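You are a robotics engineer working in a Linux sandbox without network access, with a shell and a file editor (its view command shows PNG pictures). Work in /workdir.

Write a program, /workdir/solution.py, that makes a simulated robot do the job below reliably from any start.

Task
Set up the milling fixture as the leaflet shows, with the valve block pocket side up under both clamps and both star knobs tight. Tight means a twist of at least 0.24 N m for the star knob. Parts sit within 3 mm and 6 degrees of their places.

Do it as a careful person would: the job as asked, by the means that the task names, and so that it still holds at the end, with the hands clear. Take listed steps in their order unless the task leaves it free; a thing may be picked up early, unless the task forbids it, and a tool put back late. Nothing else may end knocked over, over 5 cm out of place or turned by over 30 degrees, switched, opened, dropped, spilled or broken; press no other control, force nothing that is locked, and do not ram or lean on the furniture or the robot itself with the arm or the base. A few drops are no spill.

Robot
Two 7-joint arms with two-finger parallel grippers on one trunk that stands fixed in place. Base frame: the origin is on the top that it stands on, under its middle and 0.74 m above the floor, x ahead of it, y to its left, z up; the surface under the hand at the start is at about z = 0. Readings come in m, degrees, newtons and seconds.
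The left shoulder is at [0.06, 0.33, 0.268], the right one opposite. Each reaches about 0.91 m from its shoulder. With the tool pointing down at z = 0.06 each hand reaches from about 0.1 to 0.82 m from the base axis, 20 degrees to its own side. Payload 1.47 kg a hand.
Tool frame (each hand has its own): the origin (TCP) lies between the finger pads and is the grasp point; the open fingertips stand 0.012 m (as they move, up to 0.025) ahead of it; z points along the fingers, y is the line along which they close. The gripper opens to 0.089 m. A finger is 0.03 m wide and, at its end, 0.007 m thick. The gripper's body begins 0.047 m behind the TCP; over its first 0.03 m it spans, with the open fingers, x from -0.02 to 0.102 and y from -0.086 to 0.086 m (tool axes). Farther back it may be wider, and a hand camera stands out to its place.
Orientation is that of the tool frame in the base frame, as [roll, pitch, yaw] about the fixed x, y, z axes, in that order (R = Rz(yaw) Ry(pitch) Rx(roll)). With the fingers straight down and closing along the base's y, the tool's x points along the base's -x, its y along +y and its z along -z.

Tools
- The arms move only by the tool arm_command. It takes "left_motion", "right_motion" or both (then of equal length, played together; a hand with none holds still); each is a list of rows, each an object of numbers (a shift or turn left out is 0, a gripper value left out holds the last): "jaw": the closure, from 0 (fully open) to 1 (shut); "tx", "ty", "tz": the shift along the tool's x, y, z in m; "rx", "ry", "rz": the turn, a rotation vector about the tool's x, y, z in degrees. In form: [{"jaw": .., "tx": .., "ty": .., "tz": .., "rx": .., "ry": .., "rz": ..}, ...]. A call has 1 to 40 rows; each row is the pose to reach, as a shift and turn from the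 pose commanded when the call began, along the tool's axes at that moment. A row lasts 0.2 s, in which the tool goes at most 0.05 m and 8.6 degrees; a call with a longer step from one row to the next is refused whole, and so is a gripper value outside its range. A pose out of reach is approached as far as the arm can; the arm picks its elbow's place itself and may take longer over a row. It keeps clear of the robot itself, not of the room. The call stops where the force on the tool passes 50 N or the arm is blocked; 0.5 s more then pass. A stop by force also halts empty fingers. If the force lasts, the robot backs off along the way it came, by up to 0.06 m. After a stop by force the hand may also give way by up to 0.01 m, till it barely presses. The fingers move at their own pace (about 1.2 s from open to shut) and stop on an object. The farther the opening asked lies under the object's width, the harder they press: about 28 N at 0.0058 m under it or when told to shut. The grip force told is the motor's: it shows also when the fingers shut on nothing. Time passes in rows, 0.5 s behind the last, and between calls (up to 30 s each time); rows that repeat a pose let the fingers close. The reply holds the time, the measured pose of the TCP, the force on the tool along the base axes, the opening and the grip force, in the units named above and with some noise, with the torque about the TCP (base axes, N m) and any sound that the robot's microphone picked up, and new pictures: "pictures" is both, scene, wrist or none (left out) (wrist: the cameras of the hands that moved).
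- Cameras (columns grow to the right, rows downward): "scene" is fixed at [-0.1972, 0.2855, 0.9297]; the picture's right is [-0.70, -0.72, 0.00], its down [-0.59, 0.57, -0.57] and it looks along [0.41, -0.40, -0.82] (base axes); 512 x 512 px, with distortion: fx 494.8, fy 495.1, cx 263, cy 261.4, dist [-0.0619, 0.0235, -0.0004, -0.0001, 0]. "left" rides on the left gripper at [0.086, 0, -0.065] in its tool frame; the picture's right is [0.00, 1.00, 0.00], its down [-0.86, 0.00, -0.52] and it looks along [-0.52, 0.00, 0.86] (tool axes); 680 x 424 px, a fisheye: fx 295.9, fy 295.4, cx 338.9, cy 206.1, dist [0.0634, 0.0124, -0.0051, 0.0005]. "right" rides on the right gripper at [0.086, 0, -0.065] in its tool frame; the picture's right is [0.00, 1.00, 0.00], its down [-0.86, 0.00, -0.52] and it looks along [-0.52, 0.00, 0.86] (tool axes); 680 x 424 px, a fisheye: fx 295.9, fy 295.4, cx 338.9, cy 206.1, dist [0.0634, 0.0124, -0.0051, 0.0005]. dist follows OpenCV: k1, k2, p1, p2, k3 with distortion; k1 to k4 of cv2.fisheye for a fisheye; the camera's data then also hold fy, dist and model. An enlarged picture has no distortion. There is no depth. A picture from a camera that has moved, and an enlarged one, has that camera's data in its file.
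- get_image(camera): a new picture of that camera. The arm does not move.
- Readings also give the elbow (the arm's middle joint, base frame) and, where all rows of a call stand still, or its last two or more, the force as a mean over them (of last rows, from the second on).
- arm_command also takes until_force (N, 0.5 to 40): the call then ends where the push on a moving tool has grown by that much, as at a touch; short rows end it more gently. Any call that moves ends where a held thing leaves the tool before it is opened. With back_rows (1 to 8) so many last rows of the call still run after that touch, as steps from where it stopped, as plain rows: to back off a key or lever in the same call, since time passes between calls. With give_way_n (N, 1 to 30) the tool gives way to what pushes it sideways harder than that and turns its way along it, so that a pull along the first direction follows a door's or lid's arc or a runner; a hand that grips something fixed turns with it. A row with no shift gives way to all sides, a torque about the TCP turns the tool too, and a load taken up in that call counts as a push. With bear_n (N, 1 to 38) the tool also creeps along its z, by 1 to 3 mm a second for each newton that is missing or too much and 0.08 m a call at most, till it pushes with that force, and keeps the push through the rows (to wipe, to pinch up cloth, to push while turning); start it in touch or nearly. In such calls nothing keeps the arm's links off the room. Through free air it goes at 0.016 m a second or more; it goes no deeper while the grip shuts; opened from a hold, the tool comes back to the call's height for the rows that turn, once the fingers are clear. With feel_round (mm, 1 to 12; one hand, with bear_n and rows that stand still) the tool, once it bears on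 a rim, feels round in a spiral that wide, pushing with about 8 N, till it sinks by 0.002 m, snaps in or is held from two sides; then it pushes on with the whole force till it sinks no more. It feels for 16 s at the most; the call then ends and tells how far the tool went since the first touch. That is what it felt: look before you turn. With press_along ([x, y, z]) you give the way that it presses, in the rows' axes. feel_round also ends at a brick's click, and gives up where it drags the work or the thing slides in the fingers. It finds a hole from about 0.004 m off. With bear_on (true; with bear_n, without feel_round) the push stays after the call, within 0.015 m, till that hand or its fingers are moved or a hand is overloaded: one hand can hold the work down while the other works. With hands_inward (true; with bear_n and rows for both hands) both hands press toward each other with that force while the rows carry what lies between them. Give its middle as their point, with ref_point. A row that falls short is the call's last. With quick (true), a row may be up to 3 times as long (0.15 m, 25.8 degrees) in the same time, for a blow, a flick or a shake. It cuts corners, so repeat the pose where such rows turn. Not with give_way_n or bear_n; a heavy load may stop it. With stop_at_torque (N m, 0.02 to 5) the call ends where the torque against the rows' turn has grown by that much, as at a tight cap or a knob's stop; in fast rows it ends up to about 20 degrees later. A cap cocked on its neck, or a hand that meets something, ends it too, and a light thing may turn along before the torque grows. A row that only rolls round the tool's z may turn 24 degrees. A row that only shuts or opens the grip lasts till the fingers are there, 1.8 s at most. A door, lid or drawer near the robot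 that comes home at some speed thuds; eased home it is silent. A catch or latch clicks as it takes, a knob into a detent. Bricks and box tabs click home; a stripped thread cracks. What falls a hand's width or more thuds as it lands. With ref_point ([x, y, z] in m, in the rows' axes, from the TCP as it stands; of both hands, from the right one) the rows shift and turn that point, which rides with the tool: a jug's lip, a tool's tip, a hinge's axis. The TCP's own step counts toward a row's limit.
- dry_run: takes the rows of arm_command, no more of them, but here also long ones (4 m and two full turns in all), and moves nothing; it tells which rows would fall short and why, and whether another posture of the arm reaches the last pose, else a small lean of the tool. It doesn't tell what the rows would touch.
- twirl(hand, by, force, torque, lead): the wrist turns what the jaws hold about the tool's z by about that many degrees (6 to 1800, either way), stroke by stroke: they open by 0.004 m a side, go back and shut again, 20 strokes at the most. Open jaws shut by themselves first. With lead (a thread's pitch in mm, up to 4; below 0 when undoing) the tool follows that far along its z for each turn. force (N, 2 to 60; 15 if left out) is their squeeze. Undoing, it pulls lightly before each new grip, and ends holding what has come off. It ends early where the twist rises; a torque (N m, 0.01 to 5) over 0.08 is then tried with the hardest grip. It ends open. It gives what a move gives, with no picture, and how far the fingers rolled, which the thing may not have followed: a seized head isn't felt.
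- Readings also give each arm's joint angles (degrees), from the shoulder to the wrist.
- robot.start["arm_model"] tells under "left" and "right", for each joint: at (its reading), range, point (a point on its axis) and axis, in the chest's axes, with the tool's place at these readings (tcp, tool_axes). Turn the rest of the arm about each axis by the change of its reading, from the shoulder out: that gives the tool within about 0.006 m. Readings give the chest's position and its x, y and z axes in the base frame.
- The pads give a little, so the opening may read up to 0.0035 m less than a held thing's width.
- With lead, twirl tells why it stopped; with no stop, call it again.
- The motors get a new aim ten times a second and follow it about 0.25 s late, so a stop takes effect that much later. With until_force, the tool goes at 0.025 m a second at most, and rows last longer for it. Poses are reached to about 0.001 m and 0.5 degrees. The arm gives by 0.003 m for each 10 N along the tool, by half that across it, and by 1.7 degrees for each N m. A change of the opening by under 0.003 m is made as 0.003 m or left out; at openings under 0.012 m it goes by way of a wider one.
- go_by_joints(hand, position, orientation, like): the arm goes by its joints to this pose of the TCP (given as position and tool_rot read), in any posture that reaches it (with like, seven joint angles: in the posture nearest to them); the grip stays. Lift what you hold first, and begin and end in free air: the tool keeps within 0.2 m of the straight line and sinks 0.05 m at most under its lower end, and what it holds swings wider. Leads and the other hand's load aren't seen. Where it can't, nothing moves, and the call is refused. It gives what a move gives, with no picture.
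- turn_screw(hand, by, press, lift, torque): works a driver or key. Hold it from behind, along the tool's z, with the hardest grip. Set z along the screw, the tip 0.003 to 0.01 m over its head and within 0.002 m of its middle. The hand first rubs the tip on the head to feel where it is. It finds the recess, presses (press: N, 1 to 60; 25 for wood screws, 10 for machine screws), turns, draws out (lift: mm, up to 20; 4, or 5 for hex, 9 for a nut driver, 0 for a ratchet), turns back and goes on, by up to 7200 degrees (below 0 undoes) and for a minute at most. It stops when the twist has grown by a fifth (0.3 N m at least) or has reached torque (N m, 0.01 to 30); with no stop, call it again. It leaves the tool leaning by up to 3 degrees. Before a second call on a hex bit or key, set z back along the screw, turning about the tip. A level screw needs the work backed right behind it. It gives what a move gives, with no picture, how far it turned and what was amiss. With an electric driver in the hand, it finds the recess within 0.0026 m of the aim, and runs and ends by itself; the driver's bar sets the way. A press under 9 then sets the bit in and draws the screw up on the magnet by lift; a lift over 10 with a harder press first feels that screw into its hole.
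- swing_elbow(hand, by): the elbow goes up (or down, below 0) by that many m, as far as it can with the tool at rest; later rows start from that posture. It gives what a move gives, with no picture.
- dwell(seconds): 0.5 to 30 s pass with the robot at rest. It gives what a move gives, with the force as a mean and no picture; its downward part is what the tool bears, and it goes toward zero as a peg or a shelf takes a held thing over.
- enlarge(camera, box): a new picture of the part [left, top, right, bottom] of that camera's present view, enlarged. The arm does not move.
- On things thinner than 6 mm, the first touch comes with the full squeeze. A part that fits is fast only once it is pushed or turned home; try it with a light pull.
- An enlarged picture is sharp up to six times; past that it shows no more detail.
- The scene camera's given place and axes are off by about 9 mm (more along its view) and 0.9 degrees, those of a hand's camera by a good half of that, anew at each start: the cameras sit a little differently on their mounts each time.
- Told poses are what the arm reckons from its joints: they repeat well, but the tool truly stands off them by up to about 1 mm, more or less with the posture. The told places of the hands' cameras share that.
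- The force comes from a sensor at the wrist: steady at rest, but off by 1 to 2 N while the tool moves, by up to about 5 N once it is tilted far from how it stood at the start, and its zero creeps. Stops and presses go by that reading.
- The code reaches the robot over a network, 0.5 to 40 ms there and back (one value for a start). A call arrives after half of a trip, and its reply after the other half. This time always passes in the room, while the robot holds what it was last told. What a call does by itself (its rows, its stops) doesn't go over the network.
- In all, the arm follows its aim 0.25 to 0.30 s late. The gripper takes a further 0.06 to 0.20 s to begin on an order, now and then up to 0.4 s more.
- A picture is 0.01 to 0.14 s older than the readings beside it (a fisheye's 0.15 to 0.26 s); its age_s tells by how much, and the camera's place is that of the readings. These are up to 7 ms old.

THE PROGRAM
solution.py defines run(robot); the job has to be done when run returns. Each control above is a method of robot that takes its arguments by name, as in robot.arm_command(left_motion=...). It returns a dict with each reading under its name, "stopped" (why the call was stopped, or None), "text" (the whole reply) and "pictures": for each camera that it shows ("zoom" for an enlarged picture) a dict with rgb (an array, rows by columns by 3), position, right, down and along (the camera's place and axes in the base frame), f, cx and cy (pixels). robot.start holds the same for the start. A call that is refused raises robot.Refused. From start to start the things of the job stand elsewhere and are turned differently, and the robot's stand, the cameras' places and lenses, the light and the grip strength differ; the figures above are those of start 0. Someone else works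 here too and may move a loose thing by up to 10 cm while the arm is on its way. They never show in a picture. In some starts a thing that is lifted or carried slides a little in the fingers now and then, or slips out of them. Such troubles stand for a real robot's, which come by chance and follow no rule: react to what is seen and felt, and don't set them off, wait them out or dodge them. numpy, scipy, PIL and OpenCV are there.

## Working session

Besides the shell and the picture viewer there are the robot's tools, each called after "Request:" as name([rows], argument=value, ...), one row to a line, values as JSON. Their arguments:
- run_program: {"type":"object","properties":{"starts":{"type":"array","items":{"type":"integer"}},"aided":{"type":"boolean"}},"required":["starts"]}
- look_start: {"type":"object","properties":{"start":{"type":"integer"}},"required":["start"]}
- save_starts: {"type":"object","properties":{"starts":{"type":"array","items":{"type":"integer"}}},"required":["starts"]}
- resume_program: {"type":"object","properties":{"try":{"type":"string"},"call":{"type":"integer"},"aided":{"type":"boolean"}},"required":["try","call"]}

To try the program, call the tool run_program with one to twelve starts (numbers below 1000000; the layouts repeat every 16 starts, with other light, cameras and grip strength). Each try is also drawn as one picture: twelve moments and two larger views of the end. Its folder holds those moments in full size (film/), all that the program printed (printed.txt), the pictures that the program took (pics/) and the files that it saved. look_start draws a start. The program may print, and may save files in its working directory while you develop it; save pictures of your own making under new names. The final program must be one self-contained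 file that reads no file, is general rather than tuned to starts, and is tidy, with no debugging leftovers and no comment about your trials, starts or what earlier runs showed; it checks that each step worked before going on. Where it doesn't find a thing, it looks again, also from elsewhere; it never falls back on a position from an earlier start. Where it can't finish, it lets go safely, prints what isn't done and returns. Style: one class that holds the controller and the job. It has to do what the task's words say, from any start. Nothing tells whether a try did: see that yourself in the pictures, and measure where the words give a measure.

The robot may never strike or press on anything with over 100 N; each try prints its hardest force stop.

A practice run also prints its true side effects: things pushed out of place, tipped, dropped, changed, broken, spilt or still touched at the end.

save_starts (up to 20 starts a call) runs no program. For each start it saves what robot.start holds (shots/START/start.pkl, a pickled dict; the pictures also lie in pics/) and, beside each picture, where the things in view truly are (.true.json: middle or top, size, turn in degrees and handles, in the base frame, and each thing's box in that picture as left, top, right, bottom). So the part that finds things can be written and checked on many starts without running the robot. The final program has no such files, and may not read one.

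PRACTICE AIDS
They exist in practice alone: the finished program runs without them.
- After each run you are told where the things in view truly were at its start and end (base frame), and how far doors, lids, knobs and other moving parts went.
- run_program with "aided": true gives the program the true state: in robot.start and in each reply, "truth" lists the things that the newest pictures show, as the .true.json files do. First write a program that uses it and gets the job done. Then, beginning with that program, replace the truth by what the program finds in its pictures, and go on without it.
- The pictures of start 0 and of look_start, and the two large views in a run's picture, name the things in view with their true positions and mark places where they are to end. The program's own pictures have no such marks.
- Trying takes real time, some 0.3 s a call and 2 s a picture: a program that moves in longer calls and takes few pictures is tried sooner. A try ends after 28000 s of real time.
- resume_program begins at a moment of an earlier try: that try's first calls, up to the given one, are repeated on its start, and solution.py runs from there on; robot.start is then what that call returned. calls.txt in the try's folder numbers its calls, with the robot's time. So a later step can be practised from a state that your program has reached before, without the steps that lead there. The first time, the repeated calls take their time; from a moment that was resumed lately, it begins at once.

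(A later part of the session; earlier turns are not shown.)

Request:
run_program(starts=[32,33,34,35,36,37,38,39,40,41,42,43])

```text
start 32: the program ran to its end; ended at 1640 s after 779 calls; force stops 0; side effects: none; picture: runs/029_start32/film.png
truly, at the start (base frame, m): rest button middle [0.334, -0.189, 0.013], turned 49.0 degrees; rest button middle [0.107, -0.552, 0.013], turned 30.0 degrees; rest button middle [0.407, -0.529, 0.013], turned -77.0 degrees; thick locating pin middle [0.124, -0.093, 0.023], turned -91.0 degrees; thin locating pin middle [0.336, -0.391, 0.029], turned -89.0 degrees; tooling ball middle [0.131, -0.21, 0.027], turned 47.0 degrees; valve block middle [0.196, 0.205, 0.012], turned -41.0 degrees; heel post middle [0.464, -0.465, 0.01], turned -105.0 degrees; strap clamp middle [0.344, 0.045, 0.006], turned -136.0 degrees; thick washer middle [0.393, -0.338, 0.032], turned -89.0 degrees; heel post middle [0.143, -0.401, 0.028], turned -108.0 degrees; strap clamp middle [0.36, 0.168, 0.006], turned 47.0 degrees; thick washer middle [0.394, -0.39, 0.032], turned -89.0 degrees; star knob middle [0.328, -0.055, 0.014], turned 31.0 degrees; star knob middle [0.161, 0.059, 0.014], turned -13.0 degrees; leaflet middle [0.554, -0.132, 0.133], turned -89.0 degrees
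truly, at the end (base frame, m): rest button middle [0.212, -0.096, 0.03], turned -66.0 degrees; rest button middle [0.23, -0.204, 0.029], turned -160.0 degrees; rest button middle [0.248, -0.096, 0.029], turned -74.0 degrees; thick locating pin middle [0.218, -0.126, 0.039], turned -91.0 degrees; thin locating pin middle [0.218, -0.176, 0.039], turned -29.0 degrees; tooling ball middle [0.286, -0.15, 0.044], turned 123.0 degrees; valve block middle [0.23, -0.15, 0.054], turned -90.0 degrees; heel post middle [0.23, -0.266, 0.045], turned 45.0 degrees; strap clamp middle [0.23, -0.06, 0.072], turned 90.0 degrees; thick washer middle [0.23, -0.066, 0.081], turned 0.0 degrees; heel post middle [0.23, -0.034, 0.045], turned 12.0 degrees; strap clamp middle [0.23, -0.24, 0.072], turned -90.0 degrees; thick washer middle [0.23, -0.234, 0.081], turned -51.0 degrees; star knob middle [0.23, -0.066, 0.098], turned -88.0 degrees; star knob middle [0.23, -0.234, 0.098], turned -33.0 degrees
The fixture is set up and both knobs are tight.
seated 15 views 106 cpu 249 MB 383 {'SLIPPED': 2, 'RELAY': 7, 'NOT THERE': 3, 'NO ROUTE': 4, 'REFUSED': 3, ' feel [': 5, 'FREE': 2, 'in hand again': 2}

start 33: the program ran to its end; ended at 1383 s after 667 calls; force stops 0; side effects: none; picture: runs/029_start33/film.png
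truly, at the start (base frame, m): rest button middle [0.421, -0.377, 0.013], turned 175.0 degrees; rest button middle [0.155, -0.341, 0.013], turned -136.0 degrees; rest button middle [0.375, -0.214, 0.013], turned -96.0 degrees; thick locating pin middle [0.214, -0.22, 0.023], turned -97.0 degrees; thin locating pin middle [0.275, -0.332, 0.029], turned -88.0 degrees; tooling ball middle [0.422, -0.208, 0.027], turned 38.0 degrees; valve block middle [0.422, 0.366, 0.012], turned 88.0 degrees; heel post middle [0.397, -0.445, 0.028], turned 2.0 degrees; strap clamp middle [0.163, 0.096, 0.006], turned -114.0 degrees; thick washer middle [0.331, -0.278, 0.032], turned -88.0 degrees; heel post middle [0.191, -0.476, 0.028], turned -95.0 degrees; strap clamp middle [0.403, 0.048, 0.006], turned 125.0 degrees; thick washer middle [0.333, -0.33, 0.032], turned -88.0 degrees; star knob middle [0.438, 0.224, 0.014], turned -160.0 degrees; star knob middle [0.196, 0.232, 0.014], turned -130.0 degrees; leaflet middle [0.558, -0.064, 0.133], turned -88.0 degrees
truly, at the end (base frame, m): rest button middle [0.298, 0.004, 0.03], turned 126.0 degrees; rest button middle [0.28, -0.104, 0.029], turned -34.0 degrees; rest button middle [0.262, 0.004, 0.03], turned 156.0 degrees; thick locating pin middle [0.268, -0.026, 0.039], turned -107.0 degrees; thin locating pin middle [0.268, -0.076, 0.039], turned -80.0 degrees; tooling ball middle [0.336, -0.05, 0.044], turned 178.0 degrees; valve block middle [0.28, -0.05, 0.054], turned -90.0 degrees; heel post middle [0.28, 0.066, 0.045], turned 113.0 degrees; strap clamp middle [0.28, -0.14, 0.072], turned -90.0 degrees; thick washer middle [0.28, 0.034, 0.081], turned -111.0 degrees; heel post middle [0.28, -0.166, 0.045], turned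 -86.0 degrees; strap clamp middle [0.28, 0.04, 0.072], turned 90.0 degrees; thick washer middle [0.28, -0.134, 0.081], turned -80.0 degrees; star knob middle [0.28, -0.134, 0.098], turned 142.0 degrees; star knob middle [0.28, 0.034, 0.098], turned -136.0 degrees
The fixture is set up and both knobs are tight.
seated 15 views 103 cpu 195 MB 377 {'SLIPPED': 2, 'RELAY': 1, ' feel [': 3, 'in hand again': 2}

start 34: the program ran to its end; ended at 1334 s after 644 calls; force stops 0; side effects: none; picture: runs/029_start34/film.png
truly, at the start (base frame, m): rest button middle [0.455, 0.02, 0.013], turned -155.0 degrees; rest button middle [0.155, -0.345, 0.013], turned 146.0 degrees; rest button middle [0.397, -0.335, 0.013], turned -7.0 degrees; thick locating pin middle [0.133, -0.16, 0.023], turned 112.0 degrees; thin locating pin middle [0.295, -0.214, 0.029], turned -90.0 degrees; tooling ball middle [0.224, -0.113, 0.027], turned -109.0 degrees; valve block middle [0.233, 0.263, 0.012], turned 87.0 degrees; heel post middle [0.185, 0.002, 0.028], turned 54.0 degrees; strap clamp middle [0.463, 0.336, 0.006], turned 59.0 degrees; thick washer middle [0.353, -0.162, 0.032], turned -90.0 degrees; heel post middle [0.41, -0.069, 0.028], turned -59.0 degrees; strap clamp middle [0.393, 0.22, 0.006], turned 159.0 degrees; thick washer middle [0.353, -0.214, 0.032], turned -90.0 degrees; star knob middle [0.385, 0.405, 0.014], turned 39.0 degrees; star knob middle [0.379, 0.058, 0.014], turned -177.0 degrees; leaflet middle [0.589, 0.036, 0.133], turned -92.0 degrees
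truly, at the end (base frame, m): rest button middle [0.262, 0.104, 0.03], turned -145.0 degrees; rest button middle [0.28, -0.004, 0.029], turned -115.0 degrees; rest button middle [0.298, 0.104, 0.03], turned -47.0 degrees; thick locating pin middle [0.268, 0.074, 0.039], turned 91.0 degrees; thin locating pin middle [0.268, 0.024, 0.039], turned -80.0 degrees; tooling ball middle [0.336, 0.05, 0.044], turned -18.0 degrees; valve block middle [0.28, 0.05, 0.054], turned -90.0 degrees; heel post middle [0.28, 0.166, 0.045], turned 134.0 degrees; strap clamp middle [0.28, -0.04, 0.072], turned -90.0 degrees; thick washer middle [0.28, 0.134, 0.081], turned -70.0 degrees; heel post middle [0.28, -0.066, 0.045], turned -101.0 degrees; strap clamp middle [0.28, 0.14, 0.072], turned 90.0 degrees; thick washer middle [0.28, -0.034, 0.081], turned -90.0 degrees; star knob middle [0.28, -0.034, 0.098], turned -78.0 degrees; star knob middle [0.28, 0.134, 0.098], turned 163.0 degrees
The fixture is set up and both knobs are tight.
seated 15 views 105 cpu 189 MB 380 {'RELAY': 2, 'NOT THERE': 1, 'NO ROUTE': 2, ' feel [': 2, 'FREE': 1, 'in hand again': 3}

start 35: the program ran to its end; ended at 1560 s after 786 calls; force stops 0; side effects: none; picture: runs/029_start35/film.png
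truly, at the start (base frame, m): rest button middle [0.265, 0.149, 0.013], turned -143.0 degrees; rest button middle [0.094, -0.007, 0.013], turned 123.0 degrees; rest button middle [0.336, 0.27, 0.013], turned 160.0 degrees; thick locating pin middle [0.415, -0.055, 0.023], turned -165.0 degrees; thin locating pin middle [0.313, 0.042, 0.029], turned -87.0 degrees; tooling ball middle [0.167, 0.141, 0.027], turned -178.0 degrees; valve block middle [0.049, 0.513, 0.012], turned -82.0 degrees; heel post middle [0.219, 0.063, 0.028], turned -87.0 degrees; strap clamp middle [0.162, 0.718, 0.006], turned -68.0 degrees; thick washer middle [0.368, 0.097, 0.032], turned -87.0 degrees; heel post middle [0.217, -0.113, 0.028], turned 174.0 degrees; strap clamp middle [0.344, 0.494, 0.006], turned -21.0 degrees; thick washer middle [0.371, 0.045, 0.032], turned -87.0 degrees; star knob middle [0.334, 0.4, 0.014], turned 130.0 degrees; star knob middle [0.376, 0.624, 0.014], turned 62.0 degrees; fixture parts holder middle [0.314, 0.016, 0.017], turned -87.0 degrees
truly, at the end (base frame, m): rest button middle [0.248, 0.354, 0.029], turned -124.0 degrees; rest button middle [0.23, 0.246, 0.029], turned 163.0 degrees; rest button middle [0.212, 0.354, 0.03], turned 161.0 degrees; thick locating pin middle [0.218, 0.324, 0.039], turned -135.0 degrees; thin locating pin middle [0.218, 0.274, 0.039], turned 76.0 degrees; tooling ball middle [0.286, 0.3, 0.044], turned 101.0 degrees; valve block middle [0.23, 0.3, 0.054], turned -90.0 degrees; heel post middle [0.23, 0.416, 0.045], turned 27.0 degrees; strap clamp middle [0.23, 0.21, 0.072], turned -90.0 degrees; thick washer middle [0.23, 0.383, 0.081], turned 1.0 degrees; heel post middle [0.23, 0.184, 0.045], turned 174.0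 degrees; strap clamp middle [0.23, 0.39, 0.072], turned 90.0 degrees; thick washer middle [0.23, 0.217, 0.081], turned -70.0 degrees; star knob middle [0.23, 0.384, 0.098], turned 122.0 degrees; star knob middle [0.23, 0.216, 0.098], turned -68.0 degrees
The fixture is set up and both knobs are tight.
seated 15 views 119 cpu 231 MB 370 {'SLIPPED': 2, 'RELAY': 4, 'NO ROUTE': 1, 'SOUND': 1, ' feel [': 5, 'FREE': 1, 'in hand again': 2}

start 36: the program ran to its end; ended at 1447 s after 692 calls; force stops 0; side effects: none; picture: runs/029_start36/film.png
truly, at the start (base frame, m): rest button middle [0.378, -0.23, 0.013], turned -10.0 degrees; rest button middle [0.433, -0.518, 0.013], turned -74.0 degrees; rest button middle [0.089, -0.453, 0.013], turned 151.0 degrees; thick locating pin middle [0.061, -0.531, 0.006], turned -82.0 degrees; thin locating pin middle [0.173, -0.532, 0.029], turned -97.0 degrees; tooling ball middle [0.255, -0.64, 0.027], turned -75.0 degrees; valve block middle [0.158, 0.043, 0.012], turned -175.0 degrees; heel post middle [0.066, -0.624, 0.028], turned 121.0 degrees; strap clamp middle [0.239, -0.039, 0.006], turned 18.0 degrees; thick washer middle [0.238, -0.488, 0.032], turned -97.0 degrees; heel post middle [0.175, -0.324, 0.028], turned 95.0 degrees; strap clamp middle [0.249, 0.151, 0.006], turned -85.0 degrees; thick washer middle [0.231, -0.54, 0.032], turned -97.0 degrees; star knob middle [0.353, 0.019, 0.014], turned -145.0 degrees; star knob middle [0.38, -0.283, 0.014], turned -98.0 degrees; leaflet middle [0.548, -0.255, 0.133], turned -99.0 degrees
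truly, at the end (base frame, m): rest button middle [0.262, -0.196, 0.03], turned 50.0 degrees; rest button middle [0.298, -0.196, 0.03], turned -15.0 degrees; rest button middle [0.28, -0.304, 0.029], turned 151.0 degrees; thin locating pin middle [0.268, -0.276, 0.039], turned 9.0 degrees; tooling ball middle [0.336, -0.25, 0.044], turned -55.0 degrees; valve block middle [0.28, -0.25, 0.054], turned -90.0 degrees; heel post middle [0.28, -0.366, 0.045], turned -138.0 degrees; strap clamp middle [0.28, -0.16, 0.072], turned 90.0 degrees; thick washer middle [0.28, -0.166, 0.081], turned -10.0 degrees; heel post middle [0.28, -0.134, 0.045], turned -165.0 degrees; strap clamp middle [0.28, -0.34, 0.072], turned -90.0 degrees; thick washer middle [0.28, -0.334, 0.081], turned -50.0 degrees; star knob middle [0.28, -0.334, 0.098], turned -172.0 degrees; star knob middle [0.28, -0.166, 0.098], turned -27.0 degrees
The fixture is set up and both knobs are tight.
seated 15 views 106 cpu 213 MB 393 {'SLIPPED': 1, 'RELAY': 3, ' feel [': 3, 'in hand again': 2}

start 37: the program ran to its end; ended at 1273 s after 593 calls; force stops 0; side effects: none; picture: runs/029_start37/film.png
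truly, at the start (base frame, m): rest button middle [0.268, -0.28, 0.013], turned 156.0 degrees; rest button middle [0.179, 0.21, 0.013], turned 17.0 degrees; rest button middle [0.208, -0.274, 0.013], turned -140.0 degrees; thick locating pin middle [0.123, -0.039, 0.023], turned 100.0 degrees; thin locating pin middle [0.295, -0.114, 0.029], turned -90.0 degrees; tooling ball middle [0.149, 0.044, 0.027], turned -25.0 degrees; valve block middle [0.178, 0.526, 0.012], turned 34.0 degrees; heel post middle [0.171, 0.118, 0.028], turned 69.0 degrees; strap clamp middle [0.374, 0.332, 0.006], turned -168.0 degrees; thick washer middle [0.353, -0.062, 0.032], turned -90.0 degrees; heel post middle [0.396, -0.023, 0.028], turned -90.0 degrees; strap clamp middle [0.266, 0.345, 0.006], turned -46.0 degrees; thick washer middle [0.353, -0.114, 0.032], turned -90.0 degrees; star knob middle [0.531, 0.466, 0.014], turned -69.0 degrees; star knob middle [0.409, 0.209, 0.014], turned 149.0 degrees; fixture parts holder middle [0.295, -0.14, 0.017], turned -90.0 degrees
truly, at the end (base frame, m): rest button middle [0.298, 0.204, 0.029], turned 155.0 degrees; rest button middle [0.262, 0.204, 0.03], turned 38.0 degrees; rest button middle [0.28, 0.096, 0.029], turned 80.0 degrees; thick locating pin middle [0.268, 0.174, 0.039], turned 110.0 degrees; thin locating pin middle [0.268, 0.124, 0.039], turned -90.0 degrees; tooling ball middle [0.336, 0.15, 0.044], turned 26.0 degrees; valve block middle [0.28, 0.15, 0.054], turned -90.0 degrees; heel post middle [0.28, 0.266, 0.045], turned 139.0 degrees; strap clamp middle [0.28, 0.06, 0.072], turned -90.0 degrees; thick washer middle [0.28, 0.234, 0.081], turned -60.0 degrees; heel post middle [0.28, 0.034, 0.045], turned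 -40.0 degrees; strap clamp middle [0.28, 0.24, 0.072], turned 90.0 degrees; thick washer middle [0.28, 0.066, 0.081], turned -80.0 degrees; star knob middle [0.28, 0.066, 0.098], turned 168.0 degrees; star knob middle [0.28, 0.234, 0.098], turned -8.0 degrees
The fixture is set up and both knobs are tight.
seated 15 views 97 cpu 174 MB 379 {'NOT THERE': 1, ' feel [': 4, 'in hand again': 1}

start 38: the program ran to its end; ended at 1328 s after 659 calls; force stops 0; side effects: none; picture: runs/029_start38/film.png
truly, at the start (base frame, m): rest button middle [0.165, -0.155, 0.013], turned 161.0 degrees; rest button middle [0.379, -0.457, 0.013], turned 3.0 degrees; rest button middle [0.175, -0.282, 0.013], turned -47.0 degrees; thick locating pin middle [0.406, 0.018, 0.023], turned -164.0 degrees; thin locating pin middle [0.381, -0.315, 0.029], turned -100.0 degrees; tooling ball middle [0.277, -0.373, 0.027], turned 90.0 degrees; valve block middle [0.116, 0.171, 0.012], turned 118.0 degrees; heel post middle [0.146, -0.208, 0.028], turned -164.0 degrees; strap clamp middle [0.296, 0.401, 0.006], turned -3.0 degrees; thick washer middle [0.448, -0.274, 0.032], turned -100.0 degrees; heel post middle [0.366, -0.188, 0.028], turned 32.0 degrees; strap clamp middle [0.397, -0.074, 0.006], turned 70.0 degrees; thick washer middle [0.439, -0.325, 0.032], turned -100.0 degrees; star knob middle [0.32, 0.114, 0.014], turned -81.0 degrees; star knob middle [0.353, 0.23, 0.014], turned -168.0 degrees; fixture parts holder middle [0.377, -0.341, 0.017], turned -100.0 degrees
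truly, at the end (base frame, m): rest button middle [0.262, 0.004, 0.03], turned 120.0 degrees; rest button middle [0.28, -0.104, 0.029], turned 124.0 degrees; rest button middle [0.298, 0.004, 0.029], turned -137.0 degrees; thick locating pin middle [0.268, -0.026, 0.039], turned -134.0 degrees; thin locating pin middle [0.268, -0.076, 0.039], turned 10.0 degrees; tooling ball middle [0.336, -0.05, 0.044], turned 100.0 degrees; valve block middle [0.28, -0.05, 0.054], turned -90.0 degrees; heel post middle [0.28, -0.166, 0.045], turned 77.0 degrees; strap clamp middle [0.28, -0.14, 0.072], turned -90.0 degrees; thick washer middle [0.28, 0.033, 0.081], turned -49.0 degrees; heel post middle [0.28, 0.066, 0.045], turned 144.0 degrees; strap clamp middle [0.28, 0.04, 0.072], turned 90.0 degrees; thick washer middle [0.28, -0.134, 0.081], turned -60.0 degrees; star knob middle [0.28, 0.034, 0.098], turned -138.0 degrees; star knob middle [0.28, -0.134, 0.098], turned 143.0 degrees
The fixture is set up and both knobs are tight.
seated 15 views 112 cpu 189 MB 380 {'RELAY': 1, ' feel [': 2, 'in hand again': 2}

start 39: the program ran to its end; ended at 1578 s after 715 calls; force stops 0; side effects: none; picture: runs/029_start39/film.png
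truly, at the start (base frame, m): rest button middle [0.466, -0.346, 0.013], turned -46.0 degrees; rest button middle [0.186, -0.623, 0.013], turned 85.0 degrees; rest button middle [0.171, -0.325, 0.013], turned 179.0 degrees; thick locating pin middle [0.113, -0.568, 0.023], turned -118.0 degrees; thin locating pin middle [0.318, -0.495, 0.029], turned -81.0 degrees; tooling ball middle [0.362, -0.683, 0.027], turned 18.0 degrees; valve block middle [0.144, -0.007, 0.012], turned -41.0 degrees; heel post middle [0.136, -0.469, 0.028], turned 119.0 degrees; strap clamp middle [0.361, 0.187, 0.006], turned -22.0 degrees; thick washer middle [0.367, -0.435, 0.032], turned -81.0 degrees; heel post middle [0.326, -0.667, 0.01], turned -7.0 degrees; strap clamp middle [0.149, -0.242, 0.006], turned 93.0 degrees; thick washer middle [0.375, -0.486, 0.032], turned -81.0 degrees; star knob middle [0.305, -0.089, 0.014], turned -131.0 degrees; star knob middle [0.158, -0.16, 0.014], turned 94.0 degrees; leaflet middle [0.595, -0.301, 0.133], turned -89.0 degrees
truly, at the end (base frame, m): rest button middle [0.298, -0.196, 0.029], turned 14.0 degrees; rest button middle [0.28, -0.304, 0.029], turned -145.0 degrees; rest button middle [0.262, -0.196, 0.03], turned 43.0 degrees; thick locating pin middle [0.268, -0.226, 0.039], turned -59.0 degrees; thin locating pin middle [0.268, -0.276, 0.039], turned -21.0 degrees; tooling ball middle [0.336, -0.25, 0.044], turned 68.0 degrees; valve block middle [0.28, -0.25, 0.054], turned -90.0 degrees; heel post middle [0.28, -0.134, 0.045], turned -101.0 degrees; strap clamp middle [0.28, -0.34, 0.072], turned -90.0 degrees; thick washer middle [0.28, -0.166, 0.081], turned -20.0 degrees; heel post middle [0.28, -0.366, 0.045],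 turned 113.0 degrees; strap clamp middle [0.28, -0.16, 0.072], turned 90.0 degrees; thick washer middle [0.28, -0.334, 0.081], turned -51.0 degrees; star knob middle [0.28, -0.166, 0.098], turned -149.0 degrees; star knob middle [0.28, -0.334, 0.098], turned 69.0 degrees
The fixture is set up and both knobs are tight.
seated 15 views 114 cpu 236 MB 394 {'RELAY': 2, ' feel [': 4, 'in hand again': 2}

start 40: the program ran to its end; ended at 1223 s after 581 calls; force stops 0; side effects: none; picture: runs/029_start40/film.png
truly, at the start (base frame, m): rest button middle [0.455, -0.308, 0.013], turned 39.0 degrees; rest button middle [0.413, -0.367, 0.013], turned -160.0 degrees; rest button middle [0.181, -0.409, 0.013], turned -72.0 degrees; thick locating pin middle [0.405, -0.162, 0.023], turned 5.0 degrees; thin locating pin middle [0.295, -0.314, 0.029], turned -90.0 degrees; tooling ball middle [0.417, -0.288, 0.027], turned 17.0 degrees; valve block middle [0.166, 0.182, 0.012], turned 179.0 degrees; heel post middle [0.459, -0.117, 0.028], turned 90.0 degrees; strap clamp middle [0.414, 0.236, 0.006], turned 91.0 degrees; thick washer middle [0.353, -0.262, 0.032], turned -90.0 degrees; heel post middle [0.431, -0.225, 0.028], turned -138.0 degrees; strap clamp middle [0.325, 0.169, 0.006], turned 14.0 degrees; thick washer middle [0.353, -0.314, 0.032], turned -90.0 degrees; star knob middle [0.429, 0.039, 0.014], turned 23.0 degrees; star knob middle [0.237, 0.319, 0.014], turned 117.0 degrees; leaflet middle [0.598, 0.008, 0.133], turned -86.0 degrees
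truly, at the end (base frame, m): rest button middle [0.262, 0.004, 0.03], turned 130.0 degrees; rest button middle [0.298, 0.004, 0.029], turned -169.0 degrees; rest button middle [0.28, -0.104, 0.029], turned 48.0 degrees; thick locating pin middle [0.268, -0.026, 0.039], turned 35.0 degrees; thin locating pin middle [0.268, -0.076, 0.039], turned -89.0 degrees; tooling ball middle [0.336, -0.05, 0.044], turned 7.0 degrees; valve block middle [0.28, -0.05, 0.054], turned -90.0 degrees; heel post middle [0.28, 0.066, 0.045], turned 121.0 degrees; strap clamp middle [0.28, -0.14, 0.072], turned -90.0 degrees; thick washer middle [0.28, 0.034, 0.081], turned -80.0 degrees; heel post middle [0.28, -0.166, 0.045], turned -147.0 degrees; strap clamp middle [0.28, 0.04, 0.072], turned 90.0 degrees; thick washer middle [0.28, -0.134, 0.081], turned -80.0 degrees; star knob middle [0.28, 0.034, 0.098], turned -10.0 degrees; star knob middle [0.28, -0.134, 0.098], turned -157.0 degrees
The fixture is set up and both knobs are tight.
seated 15 views 90 cpu 159 MB 380 {'RELAY': 1, ' feel [': 4, 'in hand again': 2}

start 41: the program ran to its end; ended at 1243 s after 570 calls; force stops 0; side effects: none; picture: runs/029_start41/film.png
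truly, at the start (base frame, m): rest button middle [0.144, 0.057, 0.013], turned 45.0 degrees; rest button middle [0.135, -0.217, 0.013], turned 113.0 degrees; rest button middle [0.435, -0.211, 0.013], turned 137.0 degrees; thick locating pin middle [0.431, -0.178, 0.023], turned 88.0 degrees; thin locating pin middle [0.28, -0.323, 0.029], turned -88.0 degrees; tooling ball middle [0.181, -0.262, 0.027], turned -107.0 degrees; valve block middle [0.244, 0.331, 0.012], turned -12.0 degrees; heel post middle [0.398, -0.294, 0.028], turned 10.0 degrees; strap clamp middle [0.242, 0.153, 0.006], turned -135.0 degrees; thick washer middle [0.336, -0.27, 0.032], turned -88.0 degrees; heel post middle [0.425, -0.356, 0.028], turned 162.0 degrees; strap clamp middle [0.419, 0.072, 0.006], turned 97.0 degrees; thick washer middle [0.338, -0.322, 0.032], turned -88.0 degrees; star knob middle [0.402, -0.07, 0.014], turned -71.0 degrees; star knob middle [0.388, 0.216, 0.014], turned -2.0 degrees; leaflet middle [0.586, 0.044, 0.133], turned -98.0 degrees
truly, at the end (base frame, m): rest button middle [0.262, 0.004, 0.03], turned -24.0 degrees; rest button middle [0.28, -0.104, 0.029], turned -8.0 degrees; rest button middle [0.298, 0.004, 0.029], turned 156.0 degrees; thick locating pin middle [0.268, -0.026, 0.039], turned 138.0 degrees; thin locating pin middle [0.268, -0.076, 0.039], turned -90.0 degrees; tooling ball middle [0.336, -0.05, 0.044], turned -118.0 degrees; valve block middle [0.28, -0.05, 0.054], turned -90.0 degrees; heel post middle [0.28, 0.066, 0.045], turned -20.0 degrees; strap clamp middle [0.28, 0.04, 0.072], turned 90.0 degrees; thick washer middle [0.28, 0.034, 0.081], turned -70.0 degrees; heel post middle [0.28, -0.166, 0.045], turned -108.0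 degrees; strap clamp middle [0.28, -0.14, 0.072], turned -90.0 degrees; thick washer middle [0.28, -0.133, 0.081], turned -80.0 degrees; star knob middle [0.28, 0.034, 0.098], turned -129.0 degrees; star knob middle [0.28, -0.134, 0.098], turned -86.0 degrees
The fixture is set up and both knobs are tight.
seated 15 views 95 cpu 165 MB 383 {' feel [': 7, 'in hand again': 2}

start 42: the program ran to its end; ended at 1250 s after 585 calls; force stops 0; side effects: none; picture: runs/029_start42/film.png
truly, at the start (base frame, m): rest button middle [0.427, 0.211, 0.013], turned -21.0 degrees; rest button middle [0.163, 0.151, 0.013], turned 62.0 degrees; rest button middle [0.155, 0.1, 0.013], turned 10.0 degrees; thick locating pin middle [0.466, 0.223, 0.023], turned -80.0 degrees; thin locating pin middle [0.212, -0.03, 0.029], turned -90.0 degrees; tooling ball middle [0.446, -0.024, 0.027], turned -67.0 degrees; valve block middle [0.145, 0.533, 0.012], turned 45.0 degrees; heel post middle [0.4, 0.067, 0.028], turned 106.0 degrees; strap clamp middle [0.386, 0.501, 0.006], turned 16.0 degrees; thick washer middle [0.27, 0.022, 0.032], turned -90.0 degrees; heel post middle [0.221, -0.208, 0.028], turned -97.0 degrees; strap clamp middle [0.396, 0.598, 0.006], turned -72.0 degrees; thick washer middle [0.27, -0.03, 0.032], turned -90.0 degrees; star knob middle [0.424, 0.326, 0.014], turned -10.0 degrees; star knob middle [0.178, 0.331, 0.014], turned -103.0 degrees; leaflet middle [0.597, 0.182, 0.133], turned -91.0 degrees
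truly, at the end (base frame, m): rest button middle [0.298, 0.304, 0.029], turned 38.0 degrees; rest button middle [0.262, 0.304, 0.03], turned 52.0 degrees; rest button middle [0.28, 0.196, 0.029], turned 19.0 degrees; thick locating pin middle [0.268, 0.274, 0.039], turned -149.0 degrees; thin locating pin middle [0.268, 0.224, 0.039], turned -98.0 degrees; tooling ball middle [0.336, 0.25, 0.044], turned -28.0 degrees; valve block middle [0.28, 0.25, 0.054], turned -90.0 degrees; heel post middle [0.28, 0.366, 0.045], turned 76.0 degrees; strap clamp middle [0.28, 0.34, 0.072], turned 90.0 degrees; thick washer middle [0.28, 0.334, 0.081], turned 170.0 degrees; heel post middle [0.28, 0.134, 0.045], turned -137.0 degrees; strap clamp middle [0.28, 0.16, 0.072], turned -90.0 degrees; thick washer middle [0.28, 0.166, 0.081], turned -79.0 degrees; star knob middle [0.28, 0.334, 0.098], turned -18.0 degrees; star knob middle [0.28, 0.166, 0.098], turned -178.0 degrees
The fixture is set up and both knobs are tight.
seated 15 views 92 cpu 167 MB 383 {'NO ROUTE': 1, ' feel [': 4, 'FREE': 1}

start 43: the program ran to its end; ended at 1587 s after 766 calls; force stops 0; side effects: none; picture: runs/029_start43/film.png
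truly, at the start (base frame, m): rest button middle [0.405, -0.124, 0.013], turned -101.0 degrees; rest button middle [0.138, -0.405, 0.013], turned 95.0 degrees; rest button middle [0.354, -0.221, 0.013], turned -68.0 degrees; thick locating pin middle [0.147, -0.227, 0.023], turned 99.0 degrees; thin locating pin middle [0.289, -0.383, 0.029], turned -99.0 degrees; tooling ball middle [0.133, -0.139, 0.027], turned -176.0 degrees; valve block middle [0.139, 0.158, 0.012], turned 86.0 degrees; heel post middle [0.097, -0.421, 0.028], turned -101.0 degrees; strap clamp middle [0.109, -0.032, 0.006], turned -113.0 degrees; thick washer middle [0.355, -0.341, 0.032], turned -99.0 degrees; heel post middle [0.339, -0.271, 0.028], turned 176.0 degrees; strap clamp middle [0.253, 0.088, 0.006], turned -1.0 degrees; thick washer middle [0.347, -0.392, 0.032], turned -99.0 degrees; star knob middle [0.467, 0.244, 0.014], turned -151.0 degrees; star knob middle [0.38, 0.103, 0.014], turned 153.0 degrees; leaflet middle [0.541, -0.06, 0.133], turned -91.0 degrees
truly, at the end (base frame, m): rest button middle [0.212, -0.046, 0.03], turned -55.0 degrees; rest button middle [0.23, -0.154, 0.029], turned -135.0 degrees; rest button middle [0.248, -0.046, 0.029], turned 3.0 degrees; thick locating pin middle [0.218, -0.076, 0.039], turned 48.0 degrees; thin locating pin middle [0.218, -0.126, 0.039], turned -151.0 degrees; tooling ball middle [0.286, -0.1, 0.044], turned 4.0 degrees; valve block middle [0.23, -0.1, 0.054], turned -90.0 degrees; heel post middle [0.23, -0.216, 0.045], turned -61.0 degrees; strap clamp middle [0.23, -0.19, 0.072], turned -90.0 degrees; thick washer middle [0.23, -0.017, 0.081], turned -40.0 degrees; heel post middle [0.23, 0.016, 0.045], turned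 -124.0 degrees; strap clamp middle [0.23, -0.011, 0.072], turned 90.0 degrees; thick washer middle [0.23, -0.184, 0.081], turned -50.0 degrees; star knob middle [0.23, -0.184, 0.098], turned 30.0 degrees; star knob middle [0.23, -0.016, 0.098], turned 102.0 degrees
The fixture is set up and both knobs are tight.
seated 15 views 132 cpu 280 MB 372 {'NOT THERE': 3, 'NO ROUTE': 33, ' feel [': 4, 'FREE': 1, 'in hand again': 2}
```

```bash
cd /workdir; grep -n 'NO ROUTE\|NOT THERE\|FREE\|direct\|RELAY\|AHEAD\|  place' runs/029_start43/log.txt | cut -c1-240 | awk '/NO ROUTE/{c++; if(c%4!=1) next} {print}' | head -60
```

```text
229:    NO ROUTE right <[ 59.  110.6 187.2] yaw 45.2 lean -10.0> <[  60.  -109.1  194.9] yaw 0.0 lean 0.0>
230:    FREE right <[ 59.  110.6 187.2] yaw 45.2 lean -10.0> <[152.5  -6.7 247.2] yaw 80.2 lean 0.0>
310:    NO ROUTE left <[  11.  -132.1  194.4] yaw -135.0 lean -0.1> <[ 353.6 -304.8  196. ] yaw -105.0 lean 10.0>
315:    NO ROUTE left <[  11.  -132.1  194.4] yaw -135.0 lean -0.1> <[ 305.7 -274.8  183.2] yaw -165.0 lean 31.0>
330:    NO ROUTE left <[ 370.3 -313.   195.2] yaw -105.1 lean 10.1> <[-129.8  659.1  340. ] yaw 74.6 lean 0.0>
334:    NO ROUTE left <[ 370.3 -313.   195.2] yaw -105.1 lean 10.1> <[-129.8  659.1  340. ] yaw 74.6 lean 0.0>
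338:    NO ROUTE left <[ 370.3 -313.   195.2] yaw -105.1 lean 10.1> <[-129.8  659.1  340. ] yaw 120.0 lean 0.0>
343:    NO ROUTE left <[ 370.3 -313.   195.2] yaw -105.1 lean 10.1> <[-129.8  659.1  340. ] yaw 74.6 lean 0.0>
347:    NO ROUTE left <[ 370.3 -313.   195.2] yaw -105.1 lean 10.1> <[-129.8  659.1  340. ] yaw 74.6 lean 0.0>
351:    NO ROUTE left <[ 370.3 -313.   195.2] yaw -105.1 lean 10.1> <[-129.8  659.1  340. ] yaw 120.0 lean 0.0>
353:    NOT THERE left <[ 166.4 -169.9  350.6] yaw -94.7 lean 15.6> <[ 100.8 -141.6  347.1] yaw -90.0 lean 20.0> (75.3, -5.9, 1.1, 108.1, 4.5, 62.8, -20) 
354:    NOT THERE left <[ 163.  -169.2  350.8] yaw -94.7 lean 15.6> <[ 100.8 -141.6  347.1] yaw -90.0 lean 20.0> (75.4, -6.2, 1.3, 108.4, 4.4, 62.7, -19.7) 
355:    NOT THERE left <[ 163.2 -169.2  350.7] yaw -94.7 lean 15.6> <[ 100.8 -141.6  347.1] yaw -90.0 lean 20.0> (75.4, -6.2, 1.3, 108.4, 4.4, 62.7, -19.7) 
448:  AHEAD clamp <[107.2 -31.8   0. ] yaw 67.5 z [-0. -0.  1.]> None (4.972, left, <[112.7 -34.1  22.4] yaw -22.5 lean -20.0>)
455:  place {tool=<[425.9 361.9  22.1] yaw 10.0 lean -20.0> cost=0.2212 index=23 opening=0.088 target=<[420.  360.8   0. ] yaw 100.0 z [0. 0. 1.]>}
460:557.8 button <[ 404.  -123.1   -0. ] yaw -0.0 z [-0. -0.  1.]> (left, direct, 2.735, <[ 404.  -123.1   39.8] yaw -160.0 lean -0.0>, 0.028, <[ 0.   0.  39.8] yaw 0.0 lean 0.0>)
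474:587.1 button <[417.7 -59.6   0. ] yaw 0.0 z [0. 0. 1.]> (left, direct, 2.791, <[412.1 -61.6  39.8] yaw -160.0 lean 0.0>, 0.028, <[-6.   0.  39.8] yaw 0.0 lean 0.0>)
481:  place {tool=<[208.3 -50.3  56.9] yaw -119.9 lean 0.0> cost=0.4646 index=15 opening=0.028 target=<[211.2 -45.2  16.9] yaw -119.9 z [ 0.001 -0.     1.   ]>}
493:616.5 button <[ 353.2 -220.    -0. ] yaw -0.0 z [-0.  0.  1.]> (left, direct, 2.692, <[ 353.2 -220.    39.8] yaw -100.0 lean 0.0>, 0.028, <[ 0.   0.  39.8] yaw 0.0 lean 0.0>)
500:  place {tool=<[247. -45.  57.] yaw -29.9 lean -0.0> cost=0.631 index=24 opening=0.0275 target=<[247.2 -45.2  16.9] yaw -29.9 z [ 0.001 -0.     1.   ]>}
512:646.1 button <[ 137.1 -404.8   -0. ] yaw -0.0 z [0. 0. 1.]> (right, direct, 6.613, <[ 139.7 -409.2   43.7] yaw -60.0 lean -40.0>, 0.028, <[24.2  0.  36.7] yaw 0.0 lean -40.0>)
519:  place {tool=<[ 231.  -148.6   60.9] yaw 70.1 lean -40.0> cost=1.508 index=34 opening=0.022 target=<[ 229.3 -153.2   16.9] yaw 70.1 z [ 0.001 -0.     1.   ]>}
531:691.4 thick pin <[ 146.4 -226.1   -0. ] yaw -0.0 z [ 0. -0.  1.]> (left, direct, 2.972, <[ 141.3 -226.1   49.9] yaw -0.0 lean -20.0>, 0.024, <[21.9  0.  45.1] yaw 0.0 lean -20.0>)
538:  place {tool=<[214.1 -71.4  65.5] yaw -49.9 lean -20.0> cost=0.292 index=22 opening=0.0235 target=<[217.3 -75.2  15.9] yaw -49.9 z [ 0.001 -0.     1.   ]>}
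550:740.7 thin pin <[ 288.7 -381.9    6. ] yaw -99.4 z [0. 0. 1.]> (left, direct, 1.857, <[ 288.7 -378.    51.3] yaw -89.4 lean 10.0>, 0.02, <[-4.   0.  45.3] yaw 0.0 lean 10.0>)
557:  place {tool=<[ 220.2 -122.7   62.1] yaw -139.9 lean 10.0> cost=0.485 index=13 opening=0.02 target=<[ 217.3 -125.2   15.9] yaw -139.9 z [ 0.001 -0.     1.   ]>}
574:785.2 block <[138.8 158.3  -0. ] yaw -94.1 z [ 0. -0.  1.]> (right, direct, 2.958, <[138.4 152.3  23.8] yaw 85.9 lean 0.0>, 0.068, <[ 6.   0.  23.8] yaw 180.0 lean 0.0>)
581:  place {tool=<[229.3 -93.2  66. ] yaw -89.9 lean -0.0> cost=1.336 index=0 opening=0.068 target=<[229.3 -99.2  41.9] yaw 90.1 z [ 0.001 -0.     1.   ]>}
596:847 post <[ 338.5 -270.2    0. ] yaw -0.0 z [-0. -0.  1.]> (right, direct, 1.355, <[ 340.1 -269.2   41.9] yaw 30.0 lean -10.0>, 0.032, <[ 5.4  0.  41.5] yaw 0.0 lean -10.0>)
603:  place {tool=<[229.2  19.7  59.1] yaw 90.1 lean -10.0> cost=0.2946 index=0 opening=0.0315 target=<[229.2  16.8  17. ] yaw 90.1 z [ 0.001 -0.     1.   ]>}
615:884.9 post <[  96.4 -420.2    0.1] yaw 0.0 z [0. 0. 1.]> (right, direct, 3.845, <[ 100.9 -432.4   46.5] yaw -70.0 lean -40.0>, 0.032, <[19.9  0.  43.8] yaw 0.0 lean -40.0>)
622:  place {tool=<[ 241.4 -222.1   63.4] yaw -29.9 lean -40.0> cost=0.7292 index=24 opening=0.03049 target=<[ 229.4 -215.2   16.9] yaw -29.9 z [ 0.001 -0.     1.   ]>}
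634:922.5 clamp <[251.6  89.2  -0. ] yaw 179.4 z [-0. -0.  1.]> (right, direct, 1.608, <[256.5  89.2  28.7] yaw -0.6 lean -10.0>, 0.04, <[ 0.1  0.  29.1] yaw 180.0 lean 10.0>)
641:  place {tool=<[229.2  -4.5  95.2] yaw 90.1 lean -10.0> cost=0.209 index=0 opening=0.04 target=<[229.2  -9.2  65.9] yaw -89.9 z [ 0.001 -0.     1.   ]>}
653:958.2 clamp <[420.  360.8   0. ] yaw 100.0 z [0. 0. 1.]> (left, direct, 2.258, <[420.2 359.8  26.6] yaw -80.0 lean 0.0>, 0.04, <[-1.   0.  26.6] yaw 180.0 lean 0.0>)
660:  place {tool=<[ 229.4 -190.2   92.6] yaw -89.9 lean -0.0> cost=0.2325 index=0 opening=0.04 target=<[ 229.4 -189.2   65.9] yaw 90.1 z [ 0.001 -0.     1.   ]>}
673:1026 washer <[ 354.5 -340.2   29. ] yaw -99.4 z [0. 0. 1.]> (right, direct, 5.42, <[ 354.5 -340.2   55.5] yaw 0.6 lean -0.0>, 0.036, <[ 0.   0.  26.5] yaw 0.0 lean 0.0>)
680:  place {tool=<[229.5 -14.8 104.3] yaw 60.1 lean -0.0> cost=0.1636 index=33 opening=0.036 target=<[229.2 -15.2  77.9] yaw 60.1 z [ 0.001 -0.     1.   ]>}
692:1068 washer <[ 346.  -391.6   29. ] yaw -99.4 z [0. 0. 1.]> (right, direct, 6.637, <[ 342.8 -391.1   58.2] yaw -9.4 lean -20.0>, 0.036, <[13.   0.  26.3] yaw 0.0 lean -20.0>)
699:  place {tool=<[ 226.6 -185.5  107.8] yaw 40.1 lean -20.0> cost=0.2871 index=31 opening=0.036 target=<[ 229.4 -183.2   77.9] yaw 40.1 z [ 0.001 -0.     1.   ]>}
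711:1099 knob <[379.6 104.3   0. ] yaw 3.6 z [0. 0. 1.]> (right, direct, 0.9877, <[379.6 104.3  38.4] yaw 63.6 lean -0.0>, 0.0517, <[-0.   0.  38.4] yaw 0.0 lean 0.0>)
718:  place {tool=<[229.5 -14.7 122.7] yaw 60.1 lean -0.0> cost=0.01226 index=33 opening=0.0518 target=<[229.2 -15.2  83.9] yaw 60.1 z [ 0.001 -0.     1.   ]>}
738:1307 knob <[466.1 245.1  -0. ] yaw -1.0 z [-0.  0.  1.]> (left, direct, 1.638, <[466.1 245.1  29.3] yaw 59.0 lean -0.0>, 0.0517, <[-0.   0.  29.3] yaw 0.0 lean 0.0>)
745:  place {tool=<[ 229.6 -183.7  112.6] yaw -69.9 lean -0.0> cost=0.02862 index=20 opening=0.0515 target=<[ 229.4 -183.2   83.9] yaw -69.9 z [ 0.001 -0.     1.   ]>}
764:1541 ball <[ 132.6 -138.5    0. ] yaw 0.0 z [ 0. -0.  1.]> (left, direct, 1.817, <[ 126.6 -138.5   40. ] yaw -180.0 lean 0.0>, 0.03, <[-6.  0. 40.] yaw 0.0 lean 0.0>)
771:  place {tool=<[291.9 -99.1  56.4] yaw 0.1 lean -0.0> cost=0.3907 index=27 opening=0.03 target=<[285.3 -99.1  16.9] yaw 0.1 z [ 0.001 -0.     1.   ]>}
```

```bash
cd /workdir && grep -n 'NO ROUTE\|NOT THERE\|FREE\|REFUSED\|RELAY\|SLIPPED' runs/029_start32/log.txt | cut -c1-380; grep -h 'NOT THERE' runs/029_start3[47]/log.txt runs/027*/log.txt | cut -c1-400
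```

```text
259:  SLIPPED 274.3 [ 0.2486 -0.0948  0.0608]
278:288.6 button <[ 177.1 -121.4   38. ] yaw -176.5 lean -90.0> (left, RELAY, 3.153, <[ 190.1 -120.6   60.2] yaw -176.5 lean 0.0>, 0.02447, <[13.   0.  22.2] yaw 0.0 lean -90.0>)
290:342.8 button <[ 377.8 -141.4    8. ] yaw -163.4 z [0.174 0.985 0.   ]> (right, RELAY, 6.495, <[ 382.7 -113.9   31.3] yaw 80.0 lean -35.0>, 0.028, <[-9.6  0.  35.2] yaw 0.0 lean 55.0>)
303:    NO ROUTE right <[476.8 230.6  44.7] yaw 0.0 lean 54.8> <[-130.3 -659.   340. ] yaw 130.0 lean 0.0>
304:    FREE right <[476.8 230.6  44.7] yaw 0.0 lean 54.8> <[469.7 171.  164.7] yaw 35.0 lean 0.0>
423:695 post <[ 437.1 -457.2   10. ] yaw 165.4 lean -90.0> (right, RELAY, 1.522, <[ 470.4 -465.8   29.1] yaw -14.6 lean -10.0>, 0.032, <[-30.5   0.   24.8] yaw 0.0 lean 80.0>)
591:  SLIPPED 1437 [ 0.1875 -0.1453  0.1184]
621:1449 ball <[  93.7 -230.9    9.1] yaw 152.0 z [-0.859  0.512  0.   ]> (right, RELAY, 7.435, <[  68.3 -215.7   30.4] yaw 149.2 lean -40.0>, 0.03, <[-9.   0.  35.3] yaw 0.0 lean 50.0>)
622:    NO ROUTE right <[-130.1 -659.1  339.6] yaw -119.0 lean 0.0> <[  43.4 -200.9   64.9] yaw 149.2 lean -40.0>
623:1471 ball <[  93.7 -230.9    9.1] yaw 152.0 z [-0.859  0.512  0.   ]> (right, RELAY, 10.18, <[  68.3 -215.7   30.4] yaw 149.2 lean -40.0>, 0.03, <[-9.   0.  35.3] yaw 0.0 lean 50.0>)
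624:    NO ROUTE right <[-130.2 -659.   339.6] yaw -119.0 lean 0.0> <[  43.4 -200.9   64.9] yaw 149.2 lean -40.0>
625:1479 ball <[  93.7 -230.9    9.1] yaw 152.0 z [-0.859  0.512  0.   ]> (right, RELAY, 8.456, <[  70.7 -215.8   31.1] yaw 59.2 lean -30.0>, 0.067, <[10.  27.5 19.7] yaw 90.0 lean -90.0>)
637:1528 ball <[225.8  81.5   9. ] yaw -83.4 z [-0.94   0.342  0.   ]> (right, RELAY, 5.621, <[198.   91.6  30.3] yaw 160.0 lean -40.0>, 0.03, <[-9.   0.  35.3] yaw 0.0 lean 50.0>)
638:    NO ROUTE right <[181.   38.8 174.1] yaw 70.4 lean -30.3> <[170.8 101.5  64.8] yaw 160.0 lean -40.0>
639:    FREE right <[181.   38.8 174.1] yaw 70.4 lean -30.3> <[181.   38.8 234.1] yaw 70.4 lean 0.0>
647:    REFUSED it found no way there; nothing moved right <[196.3  91.1  84. ] yaw 160.2 lean -40.2> <[423.2 190.9  84.3] yaw 0.0 lean 50.0> (88.3, 18, 0.4, 123.8, -44.1, 61.9, -41.8) [ 66.  35.   0. 103. -74.  47. 123.]
648:    NOT THERE right <[196.3  91.1  84. ] yaw 160.2 lean -40.2> <[459.  190.9  54.3] yaw 0.0 lean 50.0> (88.3, 18, 0.4, 123.8, -44.1, 61.9, -41.8) 
649:    REFUSED it found no way there; nothing moved right <[196.3  91.1  84. ] yaw 160.2 lean -40.2> <[423.2 190.9  84.3] yaw 0.0 lean 50.0> (88.3, 18, 0.4, 123.8, -44.1, 61.9, -41.8) [ 66.  35.   0. 103. -74.  47. 123.]
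650:    NOT THERE right <[196.3  91.1  84. ] yaw 160.2 lean -40.2> <[459.  190.9  54.3] yaw 0.0 lean 50.0> (88.3, 18, 0.4, 123.8, -44.1, 61.9, -41.8) 
651:    REFUSED it found no way there; nothing moved right <[196.3  91.1  84. ] yaw 160.2 lean -40.2> <[423.2 190.9  84.3] yaw 0.0 lean 50.0> (88.3, 18, 0.4, 123.8, -44.1, 61.9, -41.8) [ 66.  35.   0. 103. -74.  47. 123.]
652:    NOT THERE right <[196.3  91.1  84. ] yaw 160.2 lean -40.2> <[459.  190.9  54.3] yaw 0.0 lean 50.0> (88.3, 18, 0.4, 123.8, -44.1, 61.9, -41.8) 
    NOT THERE right <[181.2 176.8 474.4] yaw 46.5 lean 6.2> <[440.4 251.6 339.3] yaw 45.0 lean 31.0> (78.7, 9.8, -3, 65.7, 1.1, 97, 29.8) 
    NOT THERE right <[364.  330.8  61.2] yaw 12.0 lean 10.4> <[364.  330.1  58.2] yaw 12.1 lean 10.0> (66.5, 60.6, 2.3, 53.5, -12.1, 60.3, 60.9) 
    NOT THERE left <[ 351.2 -216.4   82.6] yaw -60.0 lean 0.1> <[ 352.  -214.    80.5] yaw -59.8 lean 0.0> (61.4, 37.6, 0.8, 88.5, -0.9, 53.9, 2.5) 
```

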